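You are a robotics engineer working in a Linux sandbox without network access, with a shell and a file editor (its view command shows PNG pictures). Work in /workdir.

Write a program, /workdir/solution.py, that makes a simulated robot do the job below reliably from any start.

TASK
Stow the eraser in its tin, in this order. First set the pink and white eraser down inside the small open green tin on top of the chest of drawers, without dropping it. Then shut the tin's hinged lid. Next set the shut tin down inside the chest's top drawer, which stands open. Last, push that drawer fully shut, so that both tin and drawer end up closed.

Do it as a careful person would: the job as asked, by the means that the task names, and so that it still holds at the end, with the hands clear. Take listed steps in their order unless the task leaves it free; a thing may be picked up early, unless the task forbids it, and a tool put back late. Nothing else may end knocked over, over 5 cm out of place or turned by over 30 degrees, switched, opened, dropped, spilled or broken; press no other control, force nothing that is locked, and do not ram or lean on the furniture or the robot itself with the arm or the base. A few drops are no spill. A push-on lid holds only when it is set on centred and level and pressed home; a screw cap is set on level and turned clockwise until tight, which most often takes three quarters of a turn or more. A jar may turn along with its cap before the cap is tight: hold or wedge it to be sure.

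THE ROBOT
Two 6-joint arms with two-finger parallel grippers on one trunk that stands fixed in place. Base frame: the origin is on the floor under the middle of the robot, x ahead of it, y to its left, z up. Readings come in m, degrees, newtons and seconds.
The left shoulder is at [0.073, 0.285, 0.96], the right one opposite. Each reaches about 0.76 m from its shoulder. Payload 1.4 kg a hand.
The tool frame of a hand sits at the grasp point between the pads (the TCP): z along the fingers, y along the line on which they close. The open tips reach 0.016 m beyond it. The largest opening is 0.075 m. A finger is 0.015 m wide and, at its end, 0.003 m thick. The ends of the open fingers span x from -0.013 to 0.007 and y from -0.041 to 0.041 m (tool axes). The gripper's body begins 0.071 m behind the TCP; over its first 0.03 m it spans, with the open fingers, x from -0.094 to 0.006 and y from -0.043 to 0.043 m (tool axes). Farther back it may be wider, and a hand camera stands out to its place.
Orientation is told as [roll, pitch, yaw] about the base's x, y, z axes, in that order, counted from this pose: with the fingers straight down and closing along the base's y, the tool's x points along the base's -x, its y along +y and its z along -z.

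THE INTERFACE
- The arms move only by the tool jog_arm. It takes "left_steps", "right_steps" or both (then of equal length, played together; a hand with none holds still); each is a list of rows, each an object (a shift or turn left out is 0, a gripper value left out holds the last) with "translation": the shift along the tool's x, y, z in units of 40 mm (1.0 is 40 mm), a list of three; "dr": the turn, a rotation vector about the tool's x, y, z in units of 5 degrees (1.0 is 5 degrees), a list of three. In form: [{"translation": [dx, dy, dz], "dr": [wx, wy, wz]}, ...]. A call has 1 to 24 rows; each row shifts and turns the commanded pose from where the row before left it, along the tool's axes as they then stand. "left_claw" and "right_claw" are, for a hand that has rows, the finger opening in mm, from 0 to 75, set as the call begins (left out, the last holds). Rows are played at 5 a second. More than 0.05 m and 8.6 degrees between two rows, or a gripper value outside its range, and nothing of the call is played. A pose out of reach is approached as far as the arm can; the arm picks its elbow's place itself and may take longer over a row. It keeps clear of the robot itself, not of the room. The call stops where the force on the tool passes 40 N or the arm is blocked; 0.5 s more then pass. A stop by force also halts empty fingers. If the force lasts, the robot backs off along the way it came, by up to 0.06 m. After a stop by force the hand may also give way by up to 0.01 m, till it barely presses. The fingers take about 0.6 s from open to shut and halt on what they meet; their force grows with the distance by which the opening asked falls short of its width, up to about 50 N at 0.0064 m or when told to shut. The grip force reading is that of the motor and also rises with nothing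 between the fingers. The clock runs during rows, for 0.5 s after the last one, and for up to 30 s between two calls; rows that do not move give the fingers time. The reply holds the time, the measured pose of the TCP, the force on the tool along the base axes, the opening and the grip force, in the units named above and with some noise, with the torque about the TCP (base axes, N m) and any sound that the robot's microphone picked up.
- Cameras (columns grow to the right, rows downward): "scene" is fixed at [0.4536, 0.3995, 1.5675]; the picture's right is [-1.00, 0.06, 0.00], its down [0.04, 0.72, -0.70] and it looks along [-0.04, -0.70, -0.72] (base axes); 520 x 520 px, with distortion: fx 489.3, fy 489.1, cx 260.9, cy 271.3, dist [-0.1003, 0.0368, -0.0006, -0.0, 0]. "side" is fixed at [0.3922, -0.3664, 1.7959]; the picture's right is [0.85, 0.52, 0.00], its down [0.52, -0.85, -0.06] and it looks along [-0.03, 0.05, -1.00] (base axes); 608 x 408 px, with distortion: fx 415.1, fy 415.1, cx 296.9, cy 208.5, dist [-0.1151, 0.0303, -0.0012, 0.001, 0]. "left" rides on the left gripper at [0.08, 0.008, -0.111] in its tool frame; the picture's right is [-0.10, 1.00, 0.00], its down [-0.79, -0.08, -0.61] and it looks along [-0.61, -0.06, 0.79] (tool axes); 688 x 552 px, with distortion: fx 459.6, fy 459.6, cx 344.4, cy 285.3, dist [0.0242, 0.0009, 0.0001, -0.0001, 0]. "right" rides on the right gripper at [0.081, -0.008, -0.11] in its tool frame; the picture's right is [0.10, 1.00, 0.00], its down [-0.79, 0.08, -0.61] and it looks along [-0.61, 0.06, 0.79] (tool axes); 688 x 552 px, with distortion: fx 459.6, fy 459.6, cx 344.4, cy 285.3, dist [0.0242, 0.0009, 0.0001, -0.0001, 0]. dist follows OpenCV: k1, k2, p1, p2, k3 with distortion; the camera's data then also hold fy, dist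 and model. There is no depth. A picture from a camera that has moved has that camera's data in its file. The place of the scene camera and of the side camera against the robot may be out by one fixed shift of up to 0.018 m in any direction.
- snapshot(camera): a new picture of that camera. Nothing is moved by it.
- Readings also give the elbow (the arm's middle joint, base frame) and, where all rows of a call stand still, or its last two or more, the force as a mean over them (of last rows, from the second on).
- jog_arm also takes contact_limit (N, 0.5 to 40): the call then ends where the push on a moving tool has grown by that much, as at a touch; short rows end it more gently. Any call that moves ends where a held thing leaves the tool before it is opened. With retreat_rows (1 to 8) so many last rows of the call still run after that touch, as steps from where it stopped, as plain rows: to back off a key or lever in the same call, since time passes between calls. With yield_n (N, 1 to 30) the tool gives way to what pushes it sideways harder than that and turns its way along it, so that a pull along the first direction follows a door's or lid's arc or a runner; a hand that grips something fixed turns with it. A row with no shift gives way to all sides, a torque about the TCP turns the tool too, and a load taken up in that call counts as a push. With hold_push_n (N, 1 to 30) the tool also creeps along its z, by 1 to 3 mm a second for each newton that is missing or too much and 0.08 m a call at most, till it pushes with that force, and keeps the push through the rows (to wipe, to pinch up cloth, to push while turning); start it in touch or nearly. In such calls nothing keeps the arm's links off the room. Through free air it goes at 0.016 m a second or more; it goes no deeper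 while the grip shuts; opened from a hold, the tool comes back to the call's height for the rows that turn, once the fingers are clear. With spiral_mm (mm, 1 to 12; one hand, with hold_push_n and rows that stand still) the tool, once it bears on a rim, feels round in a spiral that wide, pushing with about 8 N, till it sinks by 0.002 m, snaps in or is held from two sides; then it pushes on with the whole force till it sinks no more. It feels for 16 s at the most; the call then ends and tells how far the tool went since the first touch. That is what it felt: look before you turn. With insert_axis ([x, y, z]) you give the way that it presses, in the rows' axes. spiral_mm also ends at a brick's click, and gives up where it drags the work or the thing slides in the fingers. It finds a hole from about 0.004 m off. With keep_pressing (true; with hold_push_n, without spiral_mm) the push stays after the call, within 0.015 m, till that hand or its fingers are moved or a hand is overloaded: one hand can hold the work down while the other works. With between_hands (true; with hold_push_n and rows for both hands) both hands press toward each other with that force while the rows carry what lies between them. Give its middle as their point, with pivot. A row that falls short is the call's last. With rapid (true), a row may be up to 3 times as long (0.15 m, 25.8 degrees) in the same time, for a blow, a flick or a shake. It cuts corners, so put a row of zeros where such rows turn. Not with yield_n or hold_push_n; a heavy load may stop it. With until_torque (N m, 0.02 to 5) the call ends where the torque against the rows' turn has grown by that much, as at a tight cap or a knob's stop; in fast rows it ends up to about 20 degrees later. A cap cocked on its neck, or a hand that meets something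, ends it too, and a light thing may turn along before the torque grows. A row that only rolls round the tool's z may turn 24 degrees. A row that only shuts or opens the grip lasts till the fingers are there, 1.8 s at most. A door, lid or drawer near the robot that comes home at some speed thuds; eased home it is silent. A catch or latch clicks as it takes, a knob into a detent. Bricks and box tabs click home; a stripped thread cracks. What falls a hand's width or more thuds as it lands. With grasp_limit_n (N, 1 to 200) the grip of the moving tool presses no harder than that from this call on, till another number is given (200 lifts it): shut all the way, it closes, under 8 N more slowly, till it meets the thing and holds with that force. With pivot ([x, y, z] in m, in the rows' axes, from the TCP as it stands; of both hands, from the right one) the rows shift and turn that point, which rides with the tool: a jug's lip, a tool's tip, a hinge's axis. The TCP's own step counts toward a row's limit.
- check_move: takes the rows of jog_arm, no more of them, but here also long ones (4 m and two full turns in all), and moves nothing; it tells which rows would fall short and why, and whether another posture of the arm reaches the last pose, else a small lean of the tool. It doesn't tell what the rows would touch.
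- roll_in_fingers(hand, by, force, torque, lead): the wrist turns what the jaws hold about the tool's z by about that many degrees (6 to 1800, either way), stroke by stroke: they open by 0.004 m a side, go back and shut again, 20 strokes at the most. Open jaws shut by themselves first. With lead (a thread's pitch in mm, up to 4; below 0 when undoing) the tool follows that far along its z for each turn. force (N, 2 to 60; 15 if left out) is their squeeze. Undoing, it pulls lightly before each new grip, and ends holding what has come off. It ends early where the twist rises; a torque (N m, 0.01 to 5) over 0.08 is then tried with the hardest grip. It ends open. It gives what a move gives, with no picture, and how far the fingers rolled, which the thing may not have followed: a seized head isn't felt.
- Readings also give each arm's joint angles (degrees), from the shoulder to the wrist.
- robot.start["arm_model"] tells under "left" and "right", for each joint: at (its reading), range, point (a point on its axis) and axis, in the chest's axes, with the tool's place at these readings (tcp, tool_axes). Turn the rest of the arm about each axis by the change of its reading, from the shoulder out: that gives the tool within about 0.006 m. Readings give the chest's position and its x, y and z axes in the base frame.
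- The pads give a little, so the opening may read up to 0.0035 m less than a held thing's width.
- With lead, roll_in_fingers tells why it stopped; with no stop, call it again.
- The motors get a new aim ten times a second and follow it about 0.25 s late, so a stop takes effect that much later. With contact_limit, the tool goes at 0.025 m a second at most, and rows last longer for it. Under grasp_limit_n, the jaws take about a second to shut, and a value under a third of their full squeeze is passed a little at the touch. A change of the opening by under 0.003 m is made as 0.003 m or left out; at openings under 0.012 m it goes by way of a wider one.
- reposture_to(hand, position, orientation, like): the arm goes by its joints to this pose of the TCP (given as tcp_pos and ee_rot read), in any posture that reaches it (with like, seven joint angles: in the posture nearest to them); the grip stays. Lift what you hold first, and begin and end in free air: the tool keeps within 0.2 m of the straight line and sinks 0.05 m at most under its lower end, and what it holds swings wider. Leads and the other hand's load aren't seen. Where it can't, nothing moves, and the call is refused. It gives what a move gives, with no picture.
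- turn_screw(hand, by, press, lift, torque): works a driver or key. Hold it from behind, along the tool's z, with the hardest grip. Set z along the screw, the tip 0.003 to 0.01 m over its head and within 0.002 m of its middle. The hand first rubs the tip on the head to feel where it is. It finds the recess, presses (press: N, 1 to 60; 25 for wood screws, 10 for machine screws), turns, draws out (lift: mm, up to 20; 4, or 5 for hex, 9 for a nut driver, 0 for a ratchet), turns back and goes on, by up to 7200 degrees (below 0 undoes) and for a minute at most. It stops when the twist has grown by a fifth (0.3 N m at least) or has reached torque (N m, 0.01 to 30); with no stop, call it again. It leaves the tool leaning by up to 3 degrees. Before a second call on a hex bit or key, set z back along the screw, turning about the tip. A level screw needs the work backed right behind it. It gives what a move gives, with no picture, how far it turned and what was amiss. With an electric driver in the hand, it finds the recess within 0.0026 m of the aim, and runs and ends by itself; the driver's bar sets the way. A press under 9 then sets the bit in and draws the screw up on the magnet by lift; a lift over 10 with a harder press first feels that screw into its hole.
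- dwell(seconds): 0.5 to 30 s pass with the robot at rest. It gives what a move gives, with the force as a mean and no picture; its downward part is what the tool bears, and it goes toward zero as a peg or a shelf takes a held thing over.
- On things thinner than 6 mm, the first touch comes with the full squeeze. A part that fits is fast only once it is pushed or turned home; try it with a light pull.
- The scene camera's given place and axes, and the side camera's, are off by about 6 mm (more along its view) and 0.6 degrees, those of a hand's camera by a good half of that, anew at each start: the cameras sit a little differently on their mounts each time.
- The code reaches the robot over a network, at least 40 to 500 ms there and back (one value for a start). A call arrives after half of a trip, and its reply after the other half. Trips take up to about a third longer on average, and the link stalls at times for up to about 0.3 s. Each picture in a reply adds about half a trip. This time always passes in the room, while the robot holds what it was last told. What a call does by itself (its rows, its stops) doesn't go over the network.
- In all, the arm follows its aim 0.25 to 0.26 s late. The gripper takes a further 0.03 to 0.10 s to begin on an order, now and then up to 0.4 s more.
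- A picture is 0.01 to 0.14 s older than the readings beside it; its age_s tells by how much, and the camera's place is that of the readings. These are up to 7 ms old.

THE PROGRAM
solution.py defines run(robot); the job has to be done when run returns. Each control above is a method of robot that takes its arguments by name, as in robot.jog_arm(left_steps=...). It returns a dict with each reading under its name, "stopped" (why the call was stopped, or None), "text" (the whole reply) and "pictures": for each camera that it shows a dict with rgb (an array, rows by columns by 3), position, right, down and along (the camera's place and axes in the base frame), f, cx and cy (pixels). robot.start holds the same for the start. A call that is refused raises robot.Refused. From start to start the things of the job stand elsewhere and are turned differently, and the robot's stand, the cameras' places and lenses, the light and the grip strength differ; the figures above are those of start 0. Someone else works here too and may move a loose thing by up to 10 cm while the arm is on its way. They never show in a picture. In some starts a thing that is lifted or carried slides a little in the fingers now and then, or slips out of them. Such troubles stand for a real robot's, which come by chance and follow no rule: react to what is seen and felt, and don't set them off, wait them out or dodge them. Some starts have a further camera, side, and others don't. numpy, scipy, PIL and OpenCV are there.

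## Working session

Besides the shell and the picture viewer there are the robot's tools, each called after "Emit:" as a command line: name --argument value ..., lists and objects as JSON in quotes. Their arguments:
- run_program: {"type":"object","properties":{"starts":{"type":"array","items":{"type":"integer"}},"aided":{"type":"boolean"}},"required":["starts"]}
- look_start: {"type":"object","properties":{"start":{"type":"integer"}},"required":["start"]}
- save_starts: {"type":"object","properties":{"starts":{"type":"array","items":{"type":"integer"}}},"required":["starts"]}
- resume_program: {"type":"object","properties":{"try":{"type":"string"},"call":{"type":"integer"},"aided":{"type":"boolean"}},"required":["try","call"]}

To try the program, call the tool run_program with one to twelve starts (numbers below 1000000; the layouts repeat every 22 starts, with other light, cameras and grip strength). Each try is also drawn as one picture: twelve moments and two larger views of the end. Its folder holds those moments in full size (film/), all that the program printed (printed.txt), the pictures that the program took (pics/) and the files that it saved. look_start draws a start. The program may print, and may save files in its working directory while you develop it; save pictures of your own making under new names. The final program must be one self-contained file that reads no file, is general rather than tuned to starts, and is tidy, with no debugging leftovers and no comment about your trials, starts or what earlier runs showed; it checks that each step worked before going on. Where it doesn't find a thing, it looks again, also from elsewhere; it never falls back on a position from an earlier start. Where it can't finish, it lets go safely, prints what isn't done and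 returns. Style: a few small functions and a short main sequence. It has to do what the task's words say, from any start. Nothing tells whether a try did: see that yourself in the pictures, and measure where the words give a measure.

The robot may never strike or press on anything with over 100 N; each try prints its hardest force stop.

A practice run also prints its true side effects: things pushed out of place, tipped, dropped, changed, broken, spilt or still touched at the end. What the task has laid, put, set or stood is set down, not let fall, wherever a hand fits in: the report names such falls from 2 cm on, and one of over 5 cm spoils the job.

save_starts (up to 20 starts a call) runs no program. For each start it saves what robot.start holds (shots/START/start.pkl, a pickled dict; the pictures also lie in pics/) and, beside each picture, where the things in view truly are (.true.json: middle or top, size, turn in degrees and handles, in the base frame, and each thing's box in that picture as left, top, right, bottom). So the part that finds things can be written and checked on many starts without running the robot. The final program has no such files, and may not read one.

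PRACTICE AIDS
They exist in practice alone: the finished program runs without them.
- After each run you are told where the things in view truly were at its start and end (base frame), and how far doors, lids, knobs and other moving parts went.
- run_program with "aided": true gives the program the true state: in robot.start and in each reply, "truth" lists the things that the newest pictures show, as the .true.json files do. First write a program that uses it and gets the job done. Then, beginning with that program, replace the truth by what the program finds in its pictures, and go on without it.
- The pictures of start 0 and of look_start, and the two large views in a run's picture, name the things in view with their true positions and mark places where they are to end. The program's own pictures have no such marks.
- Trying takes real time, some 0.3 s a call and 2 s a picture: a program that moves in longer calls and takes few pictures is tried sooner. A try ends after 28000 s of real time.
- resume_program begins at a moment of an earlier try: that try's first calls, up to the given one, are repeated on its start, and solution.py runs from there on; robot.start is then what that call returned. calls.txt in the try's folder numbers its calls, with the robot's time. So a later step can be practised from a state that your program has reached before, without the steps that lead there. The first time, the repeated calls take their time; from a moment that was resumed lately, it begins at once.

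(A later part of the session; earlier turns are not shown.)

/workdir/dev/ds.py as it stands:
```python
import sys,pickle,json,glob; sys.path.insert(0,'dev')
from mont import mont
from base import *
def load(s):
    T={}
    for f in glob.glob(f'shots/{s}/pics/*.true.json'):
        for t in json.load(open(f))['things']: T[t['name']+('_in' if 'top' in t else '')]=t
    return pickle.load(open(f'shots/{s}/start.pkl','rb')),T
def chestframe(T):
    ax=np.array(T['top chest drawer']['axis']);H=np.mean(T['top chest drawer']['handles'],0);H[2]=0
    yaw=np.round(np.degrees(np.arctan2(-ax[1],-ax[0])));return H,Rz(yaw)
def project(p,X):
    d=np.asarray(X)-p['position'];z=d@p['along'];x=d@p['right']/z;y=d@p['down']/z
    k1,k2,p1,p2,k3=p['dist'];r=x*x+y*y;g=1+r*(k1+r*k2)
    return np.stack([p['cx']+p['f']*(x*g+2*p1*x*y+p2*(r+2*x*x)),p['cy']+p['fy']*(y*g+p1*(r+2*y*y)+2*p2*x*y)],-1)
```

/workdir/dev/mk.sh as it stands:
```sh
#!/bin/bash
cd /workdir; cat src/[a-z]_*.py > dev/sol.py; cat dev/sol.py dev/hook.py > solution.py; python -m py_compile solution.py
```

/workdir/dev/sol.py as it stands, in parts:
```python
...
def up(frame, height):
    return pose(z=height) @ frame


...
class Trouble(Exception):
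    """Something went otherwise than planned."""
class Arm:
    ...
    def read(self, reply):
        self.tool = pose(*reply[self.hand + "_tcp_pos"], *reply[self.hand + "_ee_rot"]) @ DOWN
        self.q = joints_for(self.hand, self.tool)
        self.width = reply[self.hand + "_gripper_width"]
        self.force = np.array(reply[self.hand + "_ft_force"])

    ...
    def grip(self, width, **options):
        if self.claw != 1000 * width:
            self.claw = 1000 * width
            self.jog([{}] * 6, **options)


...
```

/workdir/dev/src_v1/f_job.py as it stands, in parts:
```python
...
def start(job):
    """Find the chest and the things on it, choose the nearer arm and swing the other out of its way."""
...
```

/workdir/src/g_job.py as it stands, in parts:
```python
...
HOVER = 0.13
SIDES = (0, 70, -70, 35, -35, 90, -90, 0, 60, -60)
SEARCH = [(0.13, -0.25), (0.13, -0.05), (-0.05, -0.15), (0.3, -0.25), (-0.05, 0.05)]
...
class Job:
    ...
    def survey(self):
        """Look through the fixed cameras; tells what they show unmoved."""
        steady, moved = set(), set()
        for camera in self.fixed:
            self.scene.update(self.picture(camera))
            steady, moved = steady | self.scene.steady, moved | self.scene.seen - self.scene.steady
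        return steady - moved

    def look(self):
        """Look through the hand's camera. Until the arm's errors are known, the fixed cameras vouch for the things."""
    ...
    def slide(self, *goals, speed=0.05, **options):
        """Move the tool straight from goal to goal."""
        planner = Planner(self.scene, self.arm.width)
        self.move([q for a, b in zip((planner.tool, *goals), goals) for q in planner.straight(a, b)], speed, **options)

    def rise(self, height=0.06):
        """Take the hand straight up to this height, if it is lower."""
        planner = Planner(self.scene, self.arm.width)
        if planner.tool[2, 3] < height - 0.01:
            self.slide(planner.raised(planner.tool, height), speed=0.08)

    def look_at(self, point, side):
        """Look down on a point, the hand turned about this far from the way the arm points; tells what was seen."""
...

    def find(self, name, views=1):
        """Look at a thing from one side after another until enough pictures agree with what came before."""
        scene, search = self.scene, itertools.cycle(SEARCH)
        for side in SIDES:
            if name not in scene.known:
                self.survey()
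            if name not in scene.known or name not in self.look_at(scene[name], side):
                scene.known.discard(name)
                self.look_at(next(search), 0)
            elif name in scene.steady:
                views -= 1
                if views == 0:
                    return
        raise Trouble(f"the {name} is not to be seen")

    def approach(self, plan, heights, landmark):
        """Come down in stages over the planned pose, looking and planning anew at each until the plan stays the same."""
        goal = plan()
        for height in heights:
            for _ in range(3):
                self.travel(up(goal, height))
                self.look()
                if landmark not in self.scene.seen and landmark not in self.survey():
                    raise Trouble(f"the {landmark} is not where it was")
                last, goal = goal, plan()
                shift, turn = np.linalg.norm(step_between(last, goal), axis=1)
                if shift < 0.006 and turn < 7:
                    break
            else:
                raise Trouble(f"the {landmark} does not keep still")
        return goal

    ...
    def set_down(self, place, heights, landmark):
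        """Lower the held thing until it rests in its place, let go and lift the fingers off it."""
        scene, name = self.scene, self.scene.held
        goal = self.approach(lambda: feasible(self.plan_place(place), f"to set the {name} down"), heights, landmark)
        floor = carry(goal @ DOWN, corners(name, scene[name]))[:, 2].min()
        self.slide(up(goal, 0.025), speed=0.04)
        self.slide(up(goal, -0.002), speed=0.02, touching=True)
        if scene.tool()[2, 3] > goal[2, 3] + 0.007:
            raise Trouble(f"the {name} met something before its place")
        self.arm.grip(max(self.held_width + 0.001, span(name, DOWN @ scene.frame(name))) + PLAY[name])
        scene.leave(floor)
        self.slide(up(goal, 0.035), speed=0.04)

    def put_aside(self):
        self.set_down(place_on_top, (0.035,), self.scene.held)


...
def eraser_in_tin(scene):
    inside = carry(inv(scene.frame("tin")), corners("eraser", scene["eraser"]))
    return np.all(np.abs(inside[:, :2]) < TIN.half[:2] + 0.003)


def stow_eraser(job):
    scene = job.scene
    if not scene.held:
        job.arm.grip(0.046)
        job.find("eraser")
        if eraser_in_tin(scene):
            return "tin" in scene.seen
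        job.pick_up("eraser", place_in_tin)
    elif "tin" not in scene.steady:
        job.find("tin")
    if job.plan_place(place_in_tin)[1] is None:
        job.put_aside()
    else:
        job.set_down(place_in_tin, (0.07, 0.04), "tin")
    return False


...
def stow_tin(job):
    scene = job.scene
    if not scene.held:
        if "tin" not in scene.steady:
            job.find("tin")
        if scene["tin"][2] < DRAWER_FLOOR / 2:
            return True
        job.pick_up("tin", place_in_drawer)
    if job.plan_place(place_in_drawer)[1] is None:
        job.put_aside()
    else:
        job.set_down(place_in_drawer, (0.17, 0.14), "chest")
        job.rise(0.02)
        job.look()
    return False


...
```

```bash
cd /workdir; export OMP_NUM_THREADS=1 OPENBLAS_NUM_THREADS=1; ls shots/14 shots/14/pics shots/21/pics; python - <<'E'
import json,glob,pickle,numpy as np
for s in (14,36,21):
    print('==',s)
    seen={}
    for f in sorted(glob.glob(f'shots/{s}/pics/*.true.json')):
        t=json.load(open(f));t=t.get('things',t) if isinstance(t,dict) else t
        for x in t: seen[x['name']]={k:v for k,v in x.items() if k not in('box','name')}
    for k,v in seen.items():print(k,str(v)[:230])
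    st=pickle.load(open(f'shots/{s}/start.pkl','rb'))
    print(st['left_tcp_pos'],st['right_tcp_pos'],st['chest position'],st['chest axes'])
E
python - <<'E'
import cv2,glob,numpy as np
ims=[]
for s in (14,21):
    for f in sorted(glob.glob(f'/workdir/shots/{s}/pics/*.png')):
        if 'scene' in f or 'side' in f:
            im=cv2.imread(f);ims.append(cv2.resize(im,(int(im.shape[1]*500/im.shape[0]),500)))
cv2.imwrite('/workdir/dev/m0.png',np.hstack(ims))
E
```

```text
shots/14:
pics
start.pkl

shots/14/pics:
000_left.json
000_left.png
000_left.true.json
000_right.json
000_right.png
000_right.true.json
000_scene.json
000_scene.png
000_scene.true.json
000_side.json
000_side.png
000_side.true.json

shots/21/pics:
000_left.json
000_left.png
000_left.true.json
000_right.json
000_right.png
000_right.true.json
000_scene.json
000_scene.png
000_scene.true.json
000_side.json
000_side.png
000_side.true.json
== 14
eraser {'centre': [0.844, 0.062, 0.806], 'size': [0.055, 0.024, 0.012], 'yaw': -11.0, 'tilt': 0, 'foot_top_z': [0.8, 0.812]}
mint tin {'centre': [0.747, 0.209, 0.813], 'size': [0.075, 0.05, 0.026], 'yaw': 68.0, 'tilt': 0, 'foot_top_z': [0.8, 0.826]}
mint tin lid {'centre': [0.714, 0.222, 0.849], 'handles': [[0.708, 0.224, 0.873]], 'moves': 'turns', 'axis': [-0.37, -0.93, 0.0], 'pivot': [0.724, 0.218, 0.826], 'now': 105.0, 'shut_open': [0.0, 105.0]}
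top chest drawer inside {'top': [0.542, 0.217, 0.653], 'size': [0.687, 0.354], 'yaw': -45.0}
top chest drawer {'centre': [0.5, 0.175, 0.679], 'handles': [[0.237, 0.196, 0.698], [0.521, -0.088, 0.698]], 'moves': 'slides', 'axis': [-0.71, -0.71, 0.0], 'now': 0.17, 'shut_open': [0.0, 0.343]}
wash bowl {'centre': [0.346, 0.467, 0.83], 'size': [0.148, 0.144, 0.061], 'yaw': -135.0, 'tilt': 0, 'foot_top_z': [0.8, 0.861]}
face towel {'centre': [0.579, 0.354, 0.803], 'corners': [[0.583, 0.157, 0.803], [0.774, 0.363, 0.803], [0.574, 0.559, 0.803], [0.383, 0.358, 0.806]], 'top_z': 0.81, 'own_corners': [[0.574, 0.559, 0.803], [0.383, 0.358, 0.806], [0.583, 0.157,
hairbrush {'centre': [0.409, 0.352, 0.673], 'size': [0.234, 0.068, 0.04], 'yaw': -45.0, 'tilt': 3, 'foot_top_z': [0.651, 0.694], 'handles': [[0.358, 0.402, 0.662]]}
[0.28, 0.279, 1.0057] [0.2718, 0.0108, 0.9847] [0.0, 0.0001, 0.9599] [[1.0, 0.0002, 0.0], [-0.0002, 1.0, 0.0], [0.0, 0.0, 1.0]]
== 36
eraser {'centre': [0.844, 0.062, 0.806], 'size': [0.055, 0.024, 0.012], 'yaw': -11.0, 'tilt': 0, 'foot_top_z': [0.8, 0.812]}
mint tin {'centre': [0.747, 0.209, 0.813], 'size': [0.075, 0.05, 0.026], 'yaw': 68.0, 'tilt': 0, 'foot_top_z': [0.8, 0.826]}
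mint tin lid {'centre': [0.714, 0.222, 0.849], 'handles': [[0.708, 0.224, 0.873]], 'moves': 'turns', 'axis': [-0.37, -0.93, 0.0], 'pivot': [0.724, 0.218, 0.826], 'now': 105.0, 'shut_open': [0.0, 105.0]}
top chest drawer inside {'top': [0.542, 0.217, 0.653], 'size': [0.687, 0.354], 'yaw': -45.0}
top chest drawer {'centre': [0.5, 0.175, 0.679], 'handles': [[0.237, 0.196, 0.698], [0.521, -0.088, 0.698]], 'moves': 'slides', 'axis': [-0.71, -0.71, 0.0], 'now': 0.17, 'shut_open': [0.0, 0.343]}
wash bowl {'centre': [0.346, 0.467, 0.83], 'size': [0.148, 0.144, 0.061], 'yaw': -135.0, 'tilt': 0, 'foot_top_z': [0.8, 0.861]}
face towel {'centre': [0.579, 0.354, 0.803], 'corners': [[0.583, 0.157, 0.803], [0.774, 0.363, 0.803], [0.575, 0.559, 0.803], [0.383, 0.358, 0.806]], 'top_z': 0.81, 'own_corners': [[0.575, 0.559, 0.803], [0.383, 0.358, 0.806], [0.583, 0.157,
hairbrush {'centre': [0.409, 0.352, 0.673], 'size': [0.234, 0.068, 0.04], 'yaw': -45.0, 'tilt': 3, 'foot_top_z': [0.651, 0.694], 'handles': [[0.358, 0.402, 0.662]]}
paint box {'centre': [0.537, 0.608, 0.808], 'size': [0.165, 0.134, 0.016], 'yaw': -45.0, 'tilt': 0, 'foot_top_z': [0.8, 0.816]}
sponge {'centre': [0.385, 0.734, 1.066], 'corners': [[0.375, 0.681, 1.079], [0.437, 0.745, 1.053], [0.395, 0.787, 1.079], [0.332, 0.723, 1.079]], 'top_z': 1.082}
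[0.3256, 0.3639, 0.9844] [0.2711, -0.0154, 0.9848] [-0.0001, 0.0001, 0.96] [[1.0, 0.0, 0.0], [0.0, 1.0, 0.0], [0.0, 0.0, 1.0]]
== 21
eraser {'centre': [0.847, 0.019, 0.806], 'size': [0.055, 0.024, 0.012], 'yaw': 55.0, 'tilt': 0, 'foot_top_z': [0.8, 0.812]}
mint tin {'centre': [0.752, 0.019, 0.813], 'size': [0.075, 0.05, 0.026], 'yaw': 54.0, 'tilt': 0, 'foot_top_z': [0.8, 0.826]}
mint tin lid {'centre': [0.723, 0.041, 0.849], 'handles': [[0.718, 0.044, 0.873]], 'moves': 'turns', 'axis': [-0.59, -0.81, 0.0], 'pivot': [0.731, 0.034, 0.826], 'now': 105.0, 'shut_open': [0.0, 105.0]}
top chest drawer inside {'top': [0.613, 0.146, 0.653], 'size': [0.687, 0.354], 'yaw': -45.0}
top chest drawer {'centre': [0.571, 0.104, 0.679], 'handles': [[0.308, 0.125, 0.698], [0.592, -0.159, 0.698]], 'moves': 'slides', 'axis': [-0.71, -0.71, 0.0], 'now': 0.17, 'shut_open': [0.0, 0.343]}
wash bowl {'centre': [0.417, 0.396, 0.83], 'size': [0.148, 0.144, 0.061], 'yaw': -135.0, 'tilt': 0, 'foot_top_z': [0.8, 0.861]}
hairbrush {'centre': [0.479, 0.282, 0.673], 'size': [0.234, 0.068, 0.04], 'yaw': -45.0, 'tilt': 3, 'foot_top_z': [0.651, 0.694], 'handles': [[0.429, 0.331, 0.662]]}
face towel {'centre': [0.65, 0.283, 0.803], 'corners': [[0.653, 0.086, 0.803], [0.845, 0.292, 0.803], [0.645, 0.488, 0.803], [0.453, 0.287, 0.806]], 'top_z': 0.81, 'own_corners': [[0.645, 0.488, 0.803], [0.453, 0.287, 0.806], [0.653, 0.086, 
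[0.2956, 0.1559, 0.9842] [0.3132, -0.1112, 0.9852] [-0.0002, 0.0001, 0.96] [[1.0, 0.0002, 0.0], [-0.0002, 1.0, 0.0], [0.0, 0.0, 1.0]]
```

View /workdir/dev/m0.png

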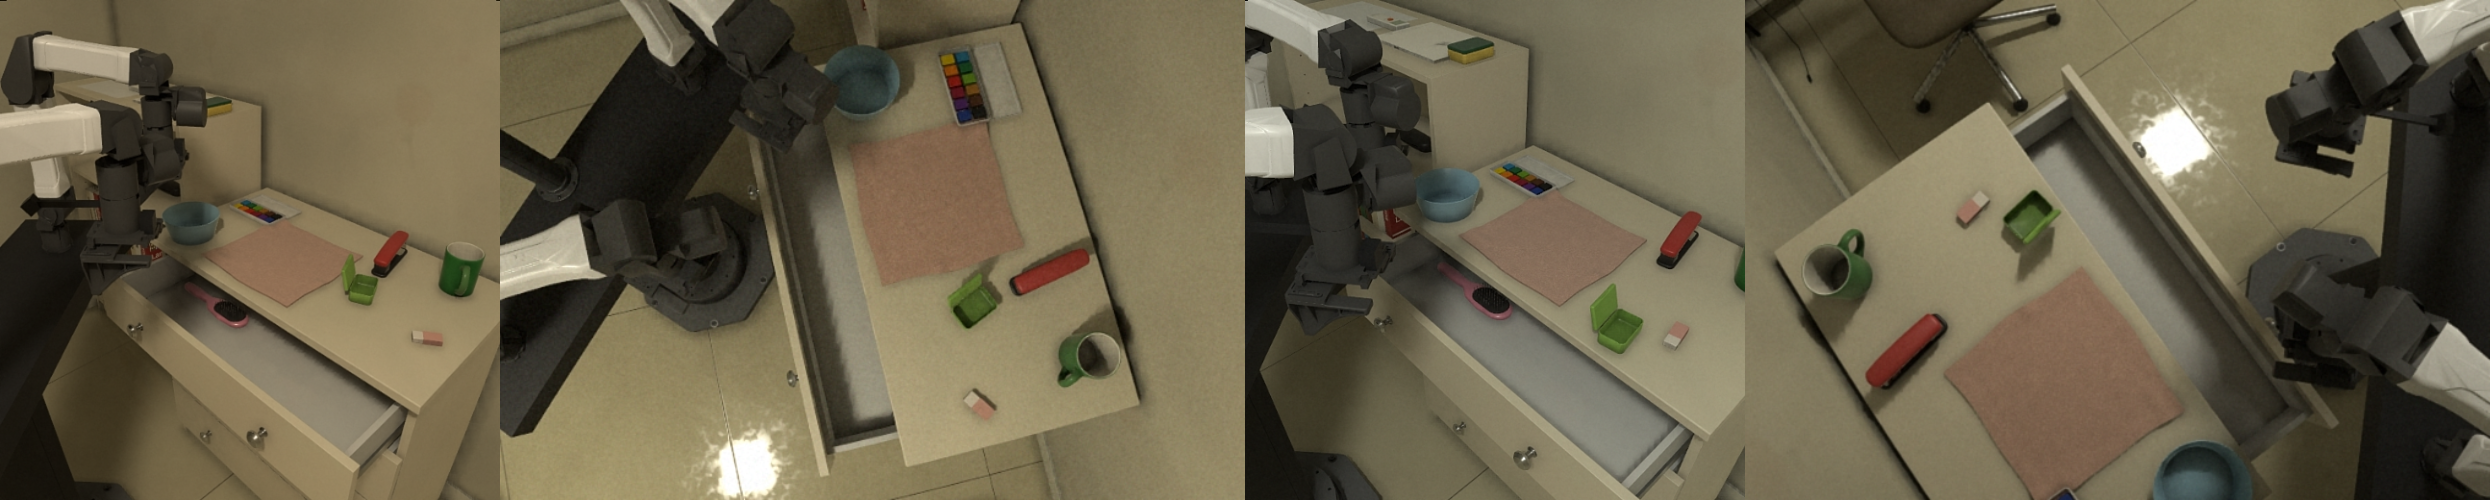

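```bash
cd /workdir; export OMP_NUM_THREADS=1 OPENBLAS_NUM_THREADS=1; cp -r src dev/src_011; python - <<'E'
p='src/g_job.py';s=open(p).read()
old=s[s.index('    def find(self'):s.index('    def approach(self')]
new='''    def find(self, name, views=1):
        """Look at a thing from one side after another, or search for it, until enough pictures agree on its place."""
        scene, search, misses = self.scene, itertools.cycle(SEARCH), 0
        for side in SIDES:
            if name in (self.look_at(scene[name], side) if name in scene.known else self.look_at(next(search), 0)):
                views -= name in scene.steady
                if views == 0:
                    return
            else:
                misses += 1
                if misses % 5 == 0:
                    scene.known.discard(name)
                self.survey()
        raise Trouble(f"the {name} is not to be seen")

'''
s=s.replace(old,new)
s=s.replace("SIDES = (0, 70, -70, 35, -35, 90, -90, 0, 60, -60)","SIDES = (0, 70, -70, 35, -35, 90, -90, 0, 60, -60, 20, -20)")
s=s.replace('''        self.slide(up(goal, 0.035), speed=0.04)

''','''        self.slide(up(goal, 0.035), speed=0.04)
        self.rise(min(floor + 0.15, 0.07))
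        self.look()

''')
s=s.replace('''        job.rise(0.02)
        job.look()
''','')
s=s.replace('''        job.arm.grip(0.046)
        job.find("eraser")
        if eraser_in_tin(scene):
            return "tin" in scene.seen
''','''        job.arm.grip(0.046)
        if not {"eraser", "tin"} <= scene.steady:
            job.find("eraser")
        if eraser_in_tin(scene):
            return "tin" in scene.seen
''')
s=s.replace("min(floor + 0.15, 0.07)","min(floor + 0.167, 0.07)")
s=s.replace('"""Lower the held thing until it rests in its place, let go and lift the fingers off it."""','"""Lower the held thing until it rests in its place, let go, lift the fingers off it and look at it."""')
open(p,'w').write(s)
E
dev/mk.sh; cat dev/mock.py | head -60
```

```text
"""Kinematic stand-in: exercises the planning and the step logic without pictures."""
import sys,time,traceback; sys.path.insert(0,'dev')
import ds,sol; from sol import *
np.set_printoptions(precision=0,suppress=True,linewidth=200)
class Rb:
    class Refused(Exception):pass
    def __init__(s,d):
        s.start=d;s.T={h:pose(*d[h+'_tcp_pos'],*d[h+'_ee_rot'])@DOWN for h in SHOULDER};s.w={h:.075 for h in SHOULDER};s.rows=0;s.ev=[];s.minroom=1
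    def jog_arm(s,**k):
        h='left' if 'left_steps' in k else 'right';S=s.job.scene;r={'stopped':None}
        for row in k[h+'_steps']:
            st=pose(*np.array(row.get('translation',[0,0,0]))*.04);v=np.array(row.get('dr',[0.,0,0]))*5;st[:3,:3]=cv2.Rodrigues(np.radians(v))[0]
            if np.linalg.norm(st[:3,3])>.05 or np.linalg.norm(v)>8.6:s.ev.append('LONGROW')
            s.T[h]=s.T[h]@st;s.rows+=1
        T=s.T[h];s.w[h]=k[h+'_claw']/1e3
        if 'grasp_limit_n' in k:
            t=inv(S.frame('chest'))@T;n=min(('tin','eraser') if not S.shut_away else ('tin',),key=lambda n:np.linalg.norm(S[n][:3]-t[:3,3]));s.hw=span(n,inv(t)@S.frame(n));s.ev.append(f'{n[0]}{unpose(inv(S.frame(n))@t@DOWN)[3:]}')
        if k[h+'_claw']==0 and (S.held or 'grasp_limit_n' in k):s.w[h]=s.hw
        if S.held and k[h+'_claw']>0:s.ev.append(f'>{unpose(S.tool()@DOWN@S.frame(S.held))[:5]*[100,100,100,1,1]}')
        if s.job.arm and S.shut_away and not S.held and S['tin'][2]<-.1 and k[h+'_claw']==0:
            x=carry(inv(S.frame('chest'))@T,fingertips(0))
            if x[:,2].min()<-.05 and x[:,0].max()>drawer_face(0):T=S.frame('chest')@pose(drawer_face(0)-x[:,0].max())@inv(S.frame('chest'))@T;s.push=unpose(inv(S.frame('chest'))@T@DOWN)*[100,100,100,1,1,1]
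        u=unpose(T@DOWN);r.update({h+'_tcp_pos':u[:3],h+'_ee_rot':u[3:],h+'_gripper_width':s.w[h],h+'_ft_force':[0,0,0]});return r
def fake(self):
    S=self.scene;S.seen={'tin','eraser','chest'};S.steady={'tin','eraser'};self.robot.looks+=1;return S.steady
Job.look=Job.survey=fake;Arm.FRICTION=np.zeros(6)
def go(s,move=None,seed=0):
    d,T=ds.load(s);H,R=ds.chestframe(T);org=H+R@[.182,0,.8];yaw=np.degrees(np.arctan2(R[1,0],R[0,0]));rb=Rb(d);rb.looks=0;rb.push=''
    job=rb.job=Job(rb);S=job.scene;S.reset('chest',np.r_[org,0,0,yaw,.17],[]);job.arm=S.arm=Arm(rb,'left' if yaw>10 else 'right')
    for n,k in(('tin','mint tin'),('eraser','eraser')):S.reset(n,np.r_[((T[k]['centre']-org)@R)[:2],0,0,0,T[k]['yaw']-yaw,105*(n=='tin')],[])
    S.reset('mug',[.342,-.29,0,0,0,210,0],[]);S.reset('stapler',[.342,-.12,0,0,0,10,0],[]);S.reset('bowl',[.088,.315,0,0,0,10,0],[])
    if move:
        g=np.random.default_rng(seed+100*s);o=S[move].copy()
        for _ in range(99):
            a=g.uniform(0,7);S[move][:]=o+[*g.uniform(.06,.1)*np.array([np.cos(a),np.sin(a)]),0,0,0,g.uniform(-15,15),0];p=S[move][:2]
            if .03<p[0] and -.37<p[1]<-.1 and all(math.dist(p,S[n][:2])>.085 for n in SHAPES if n!=move):break
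    t=time.time();msgs=[];sol.print=lambda *a:msgs.append(' '.join(map(str,a)).replace('Trying again: ',''));J=sol.Job;sol.Job=lambda r:job
    try:sol.run(rb)
    except Exception:msgs.append(traceback.format_exc()[-500:])
    sol.Job=J
    print(s,f'{move} {p*100}' if move else '',f'{time.time()-t:.0f}s {rb.rows/5:.0f}s L{rb.looks}',*rb.ev,'push',rb.push,[m[:45] if 'File' not in m else m for m in dict.fromkeys(msgs) if not m.startswith('Done')] or '',flush=True)
if __name__=='__main__':
    for s in eval(sys.argv[1]):go(s,*sys.argv[2:3],*map(int,sys.argv[3:]))
```

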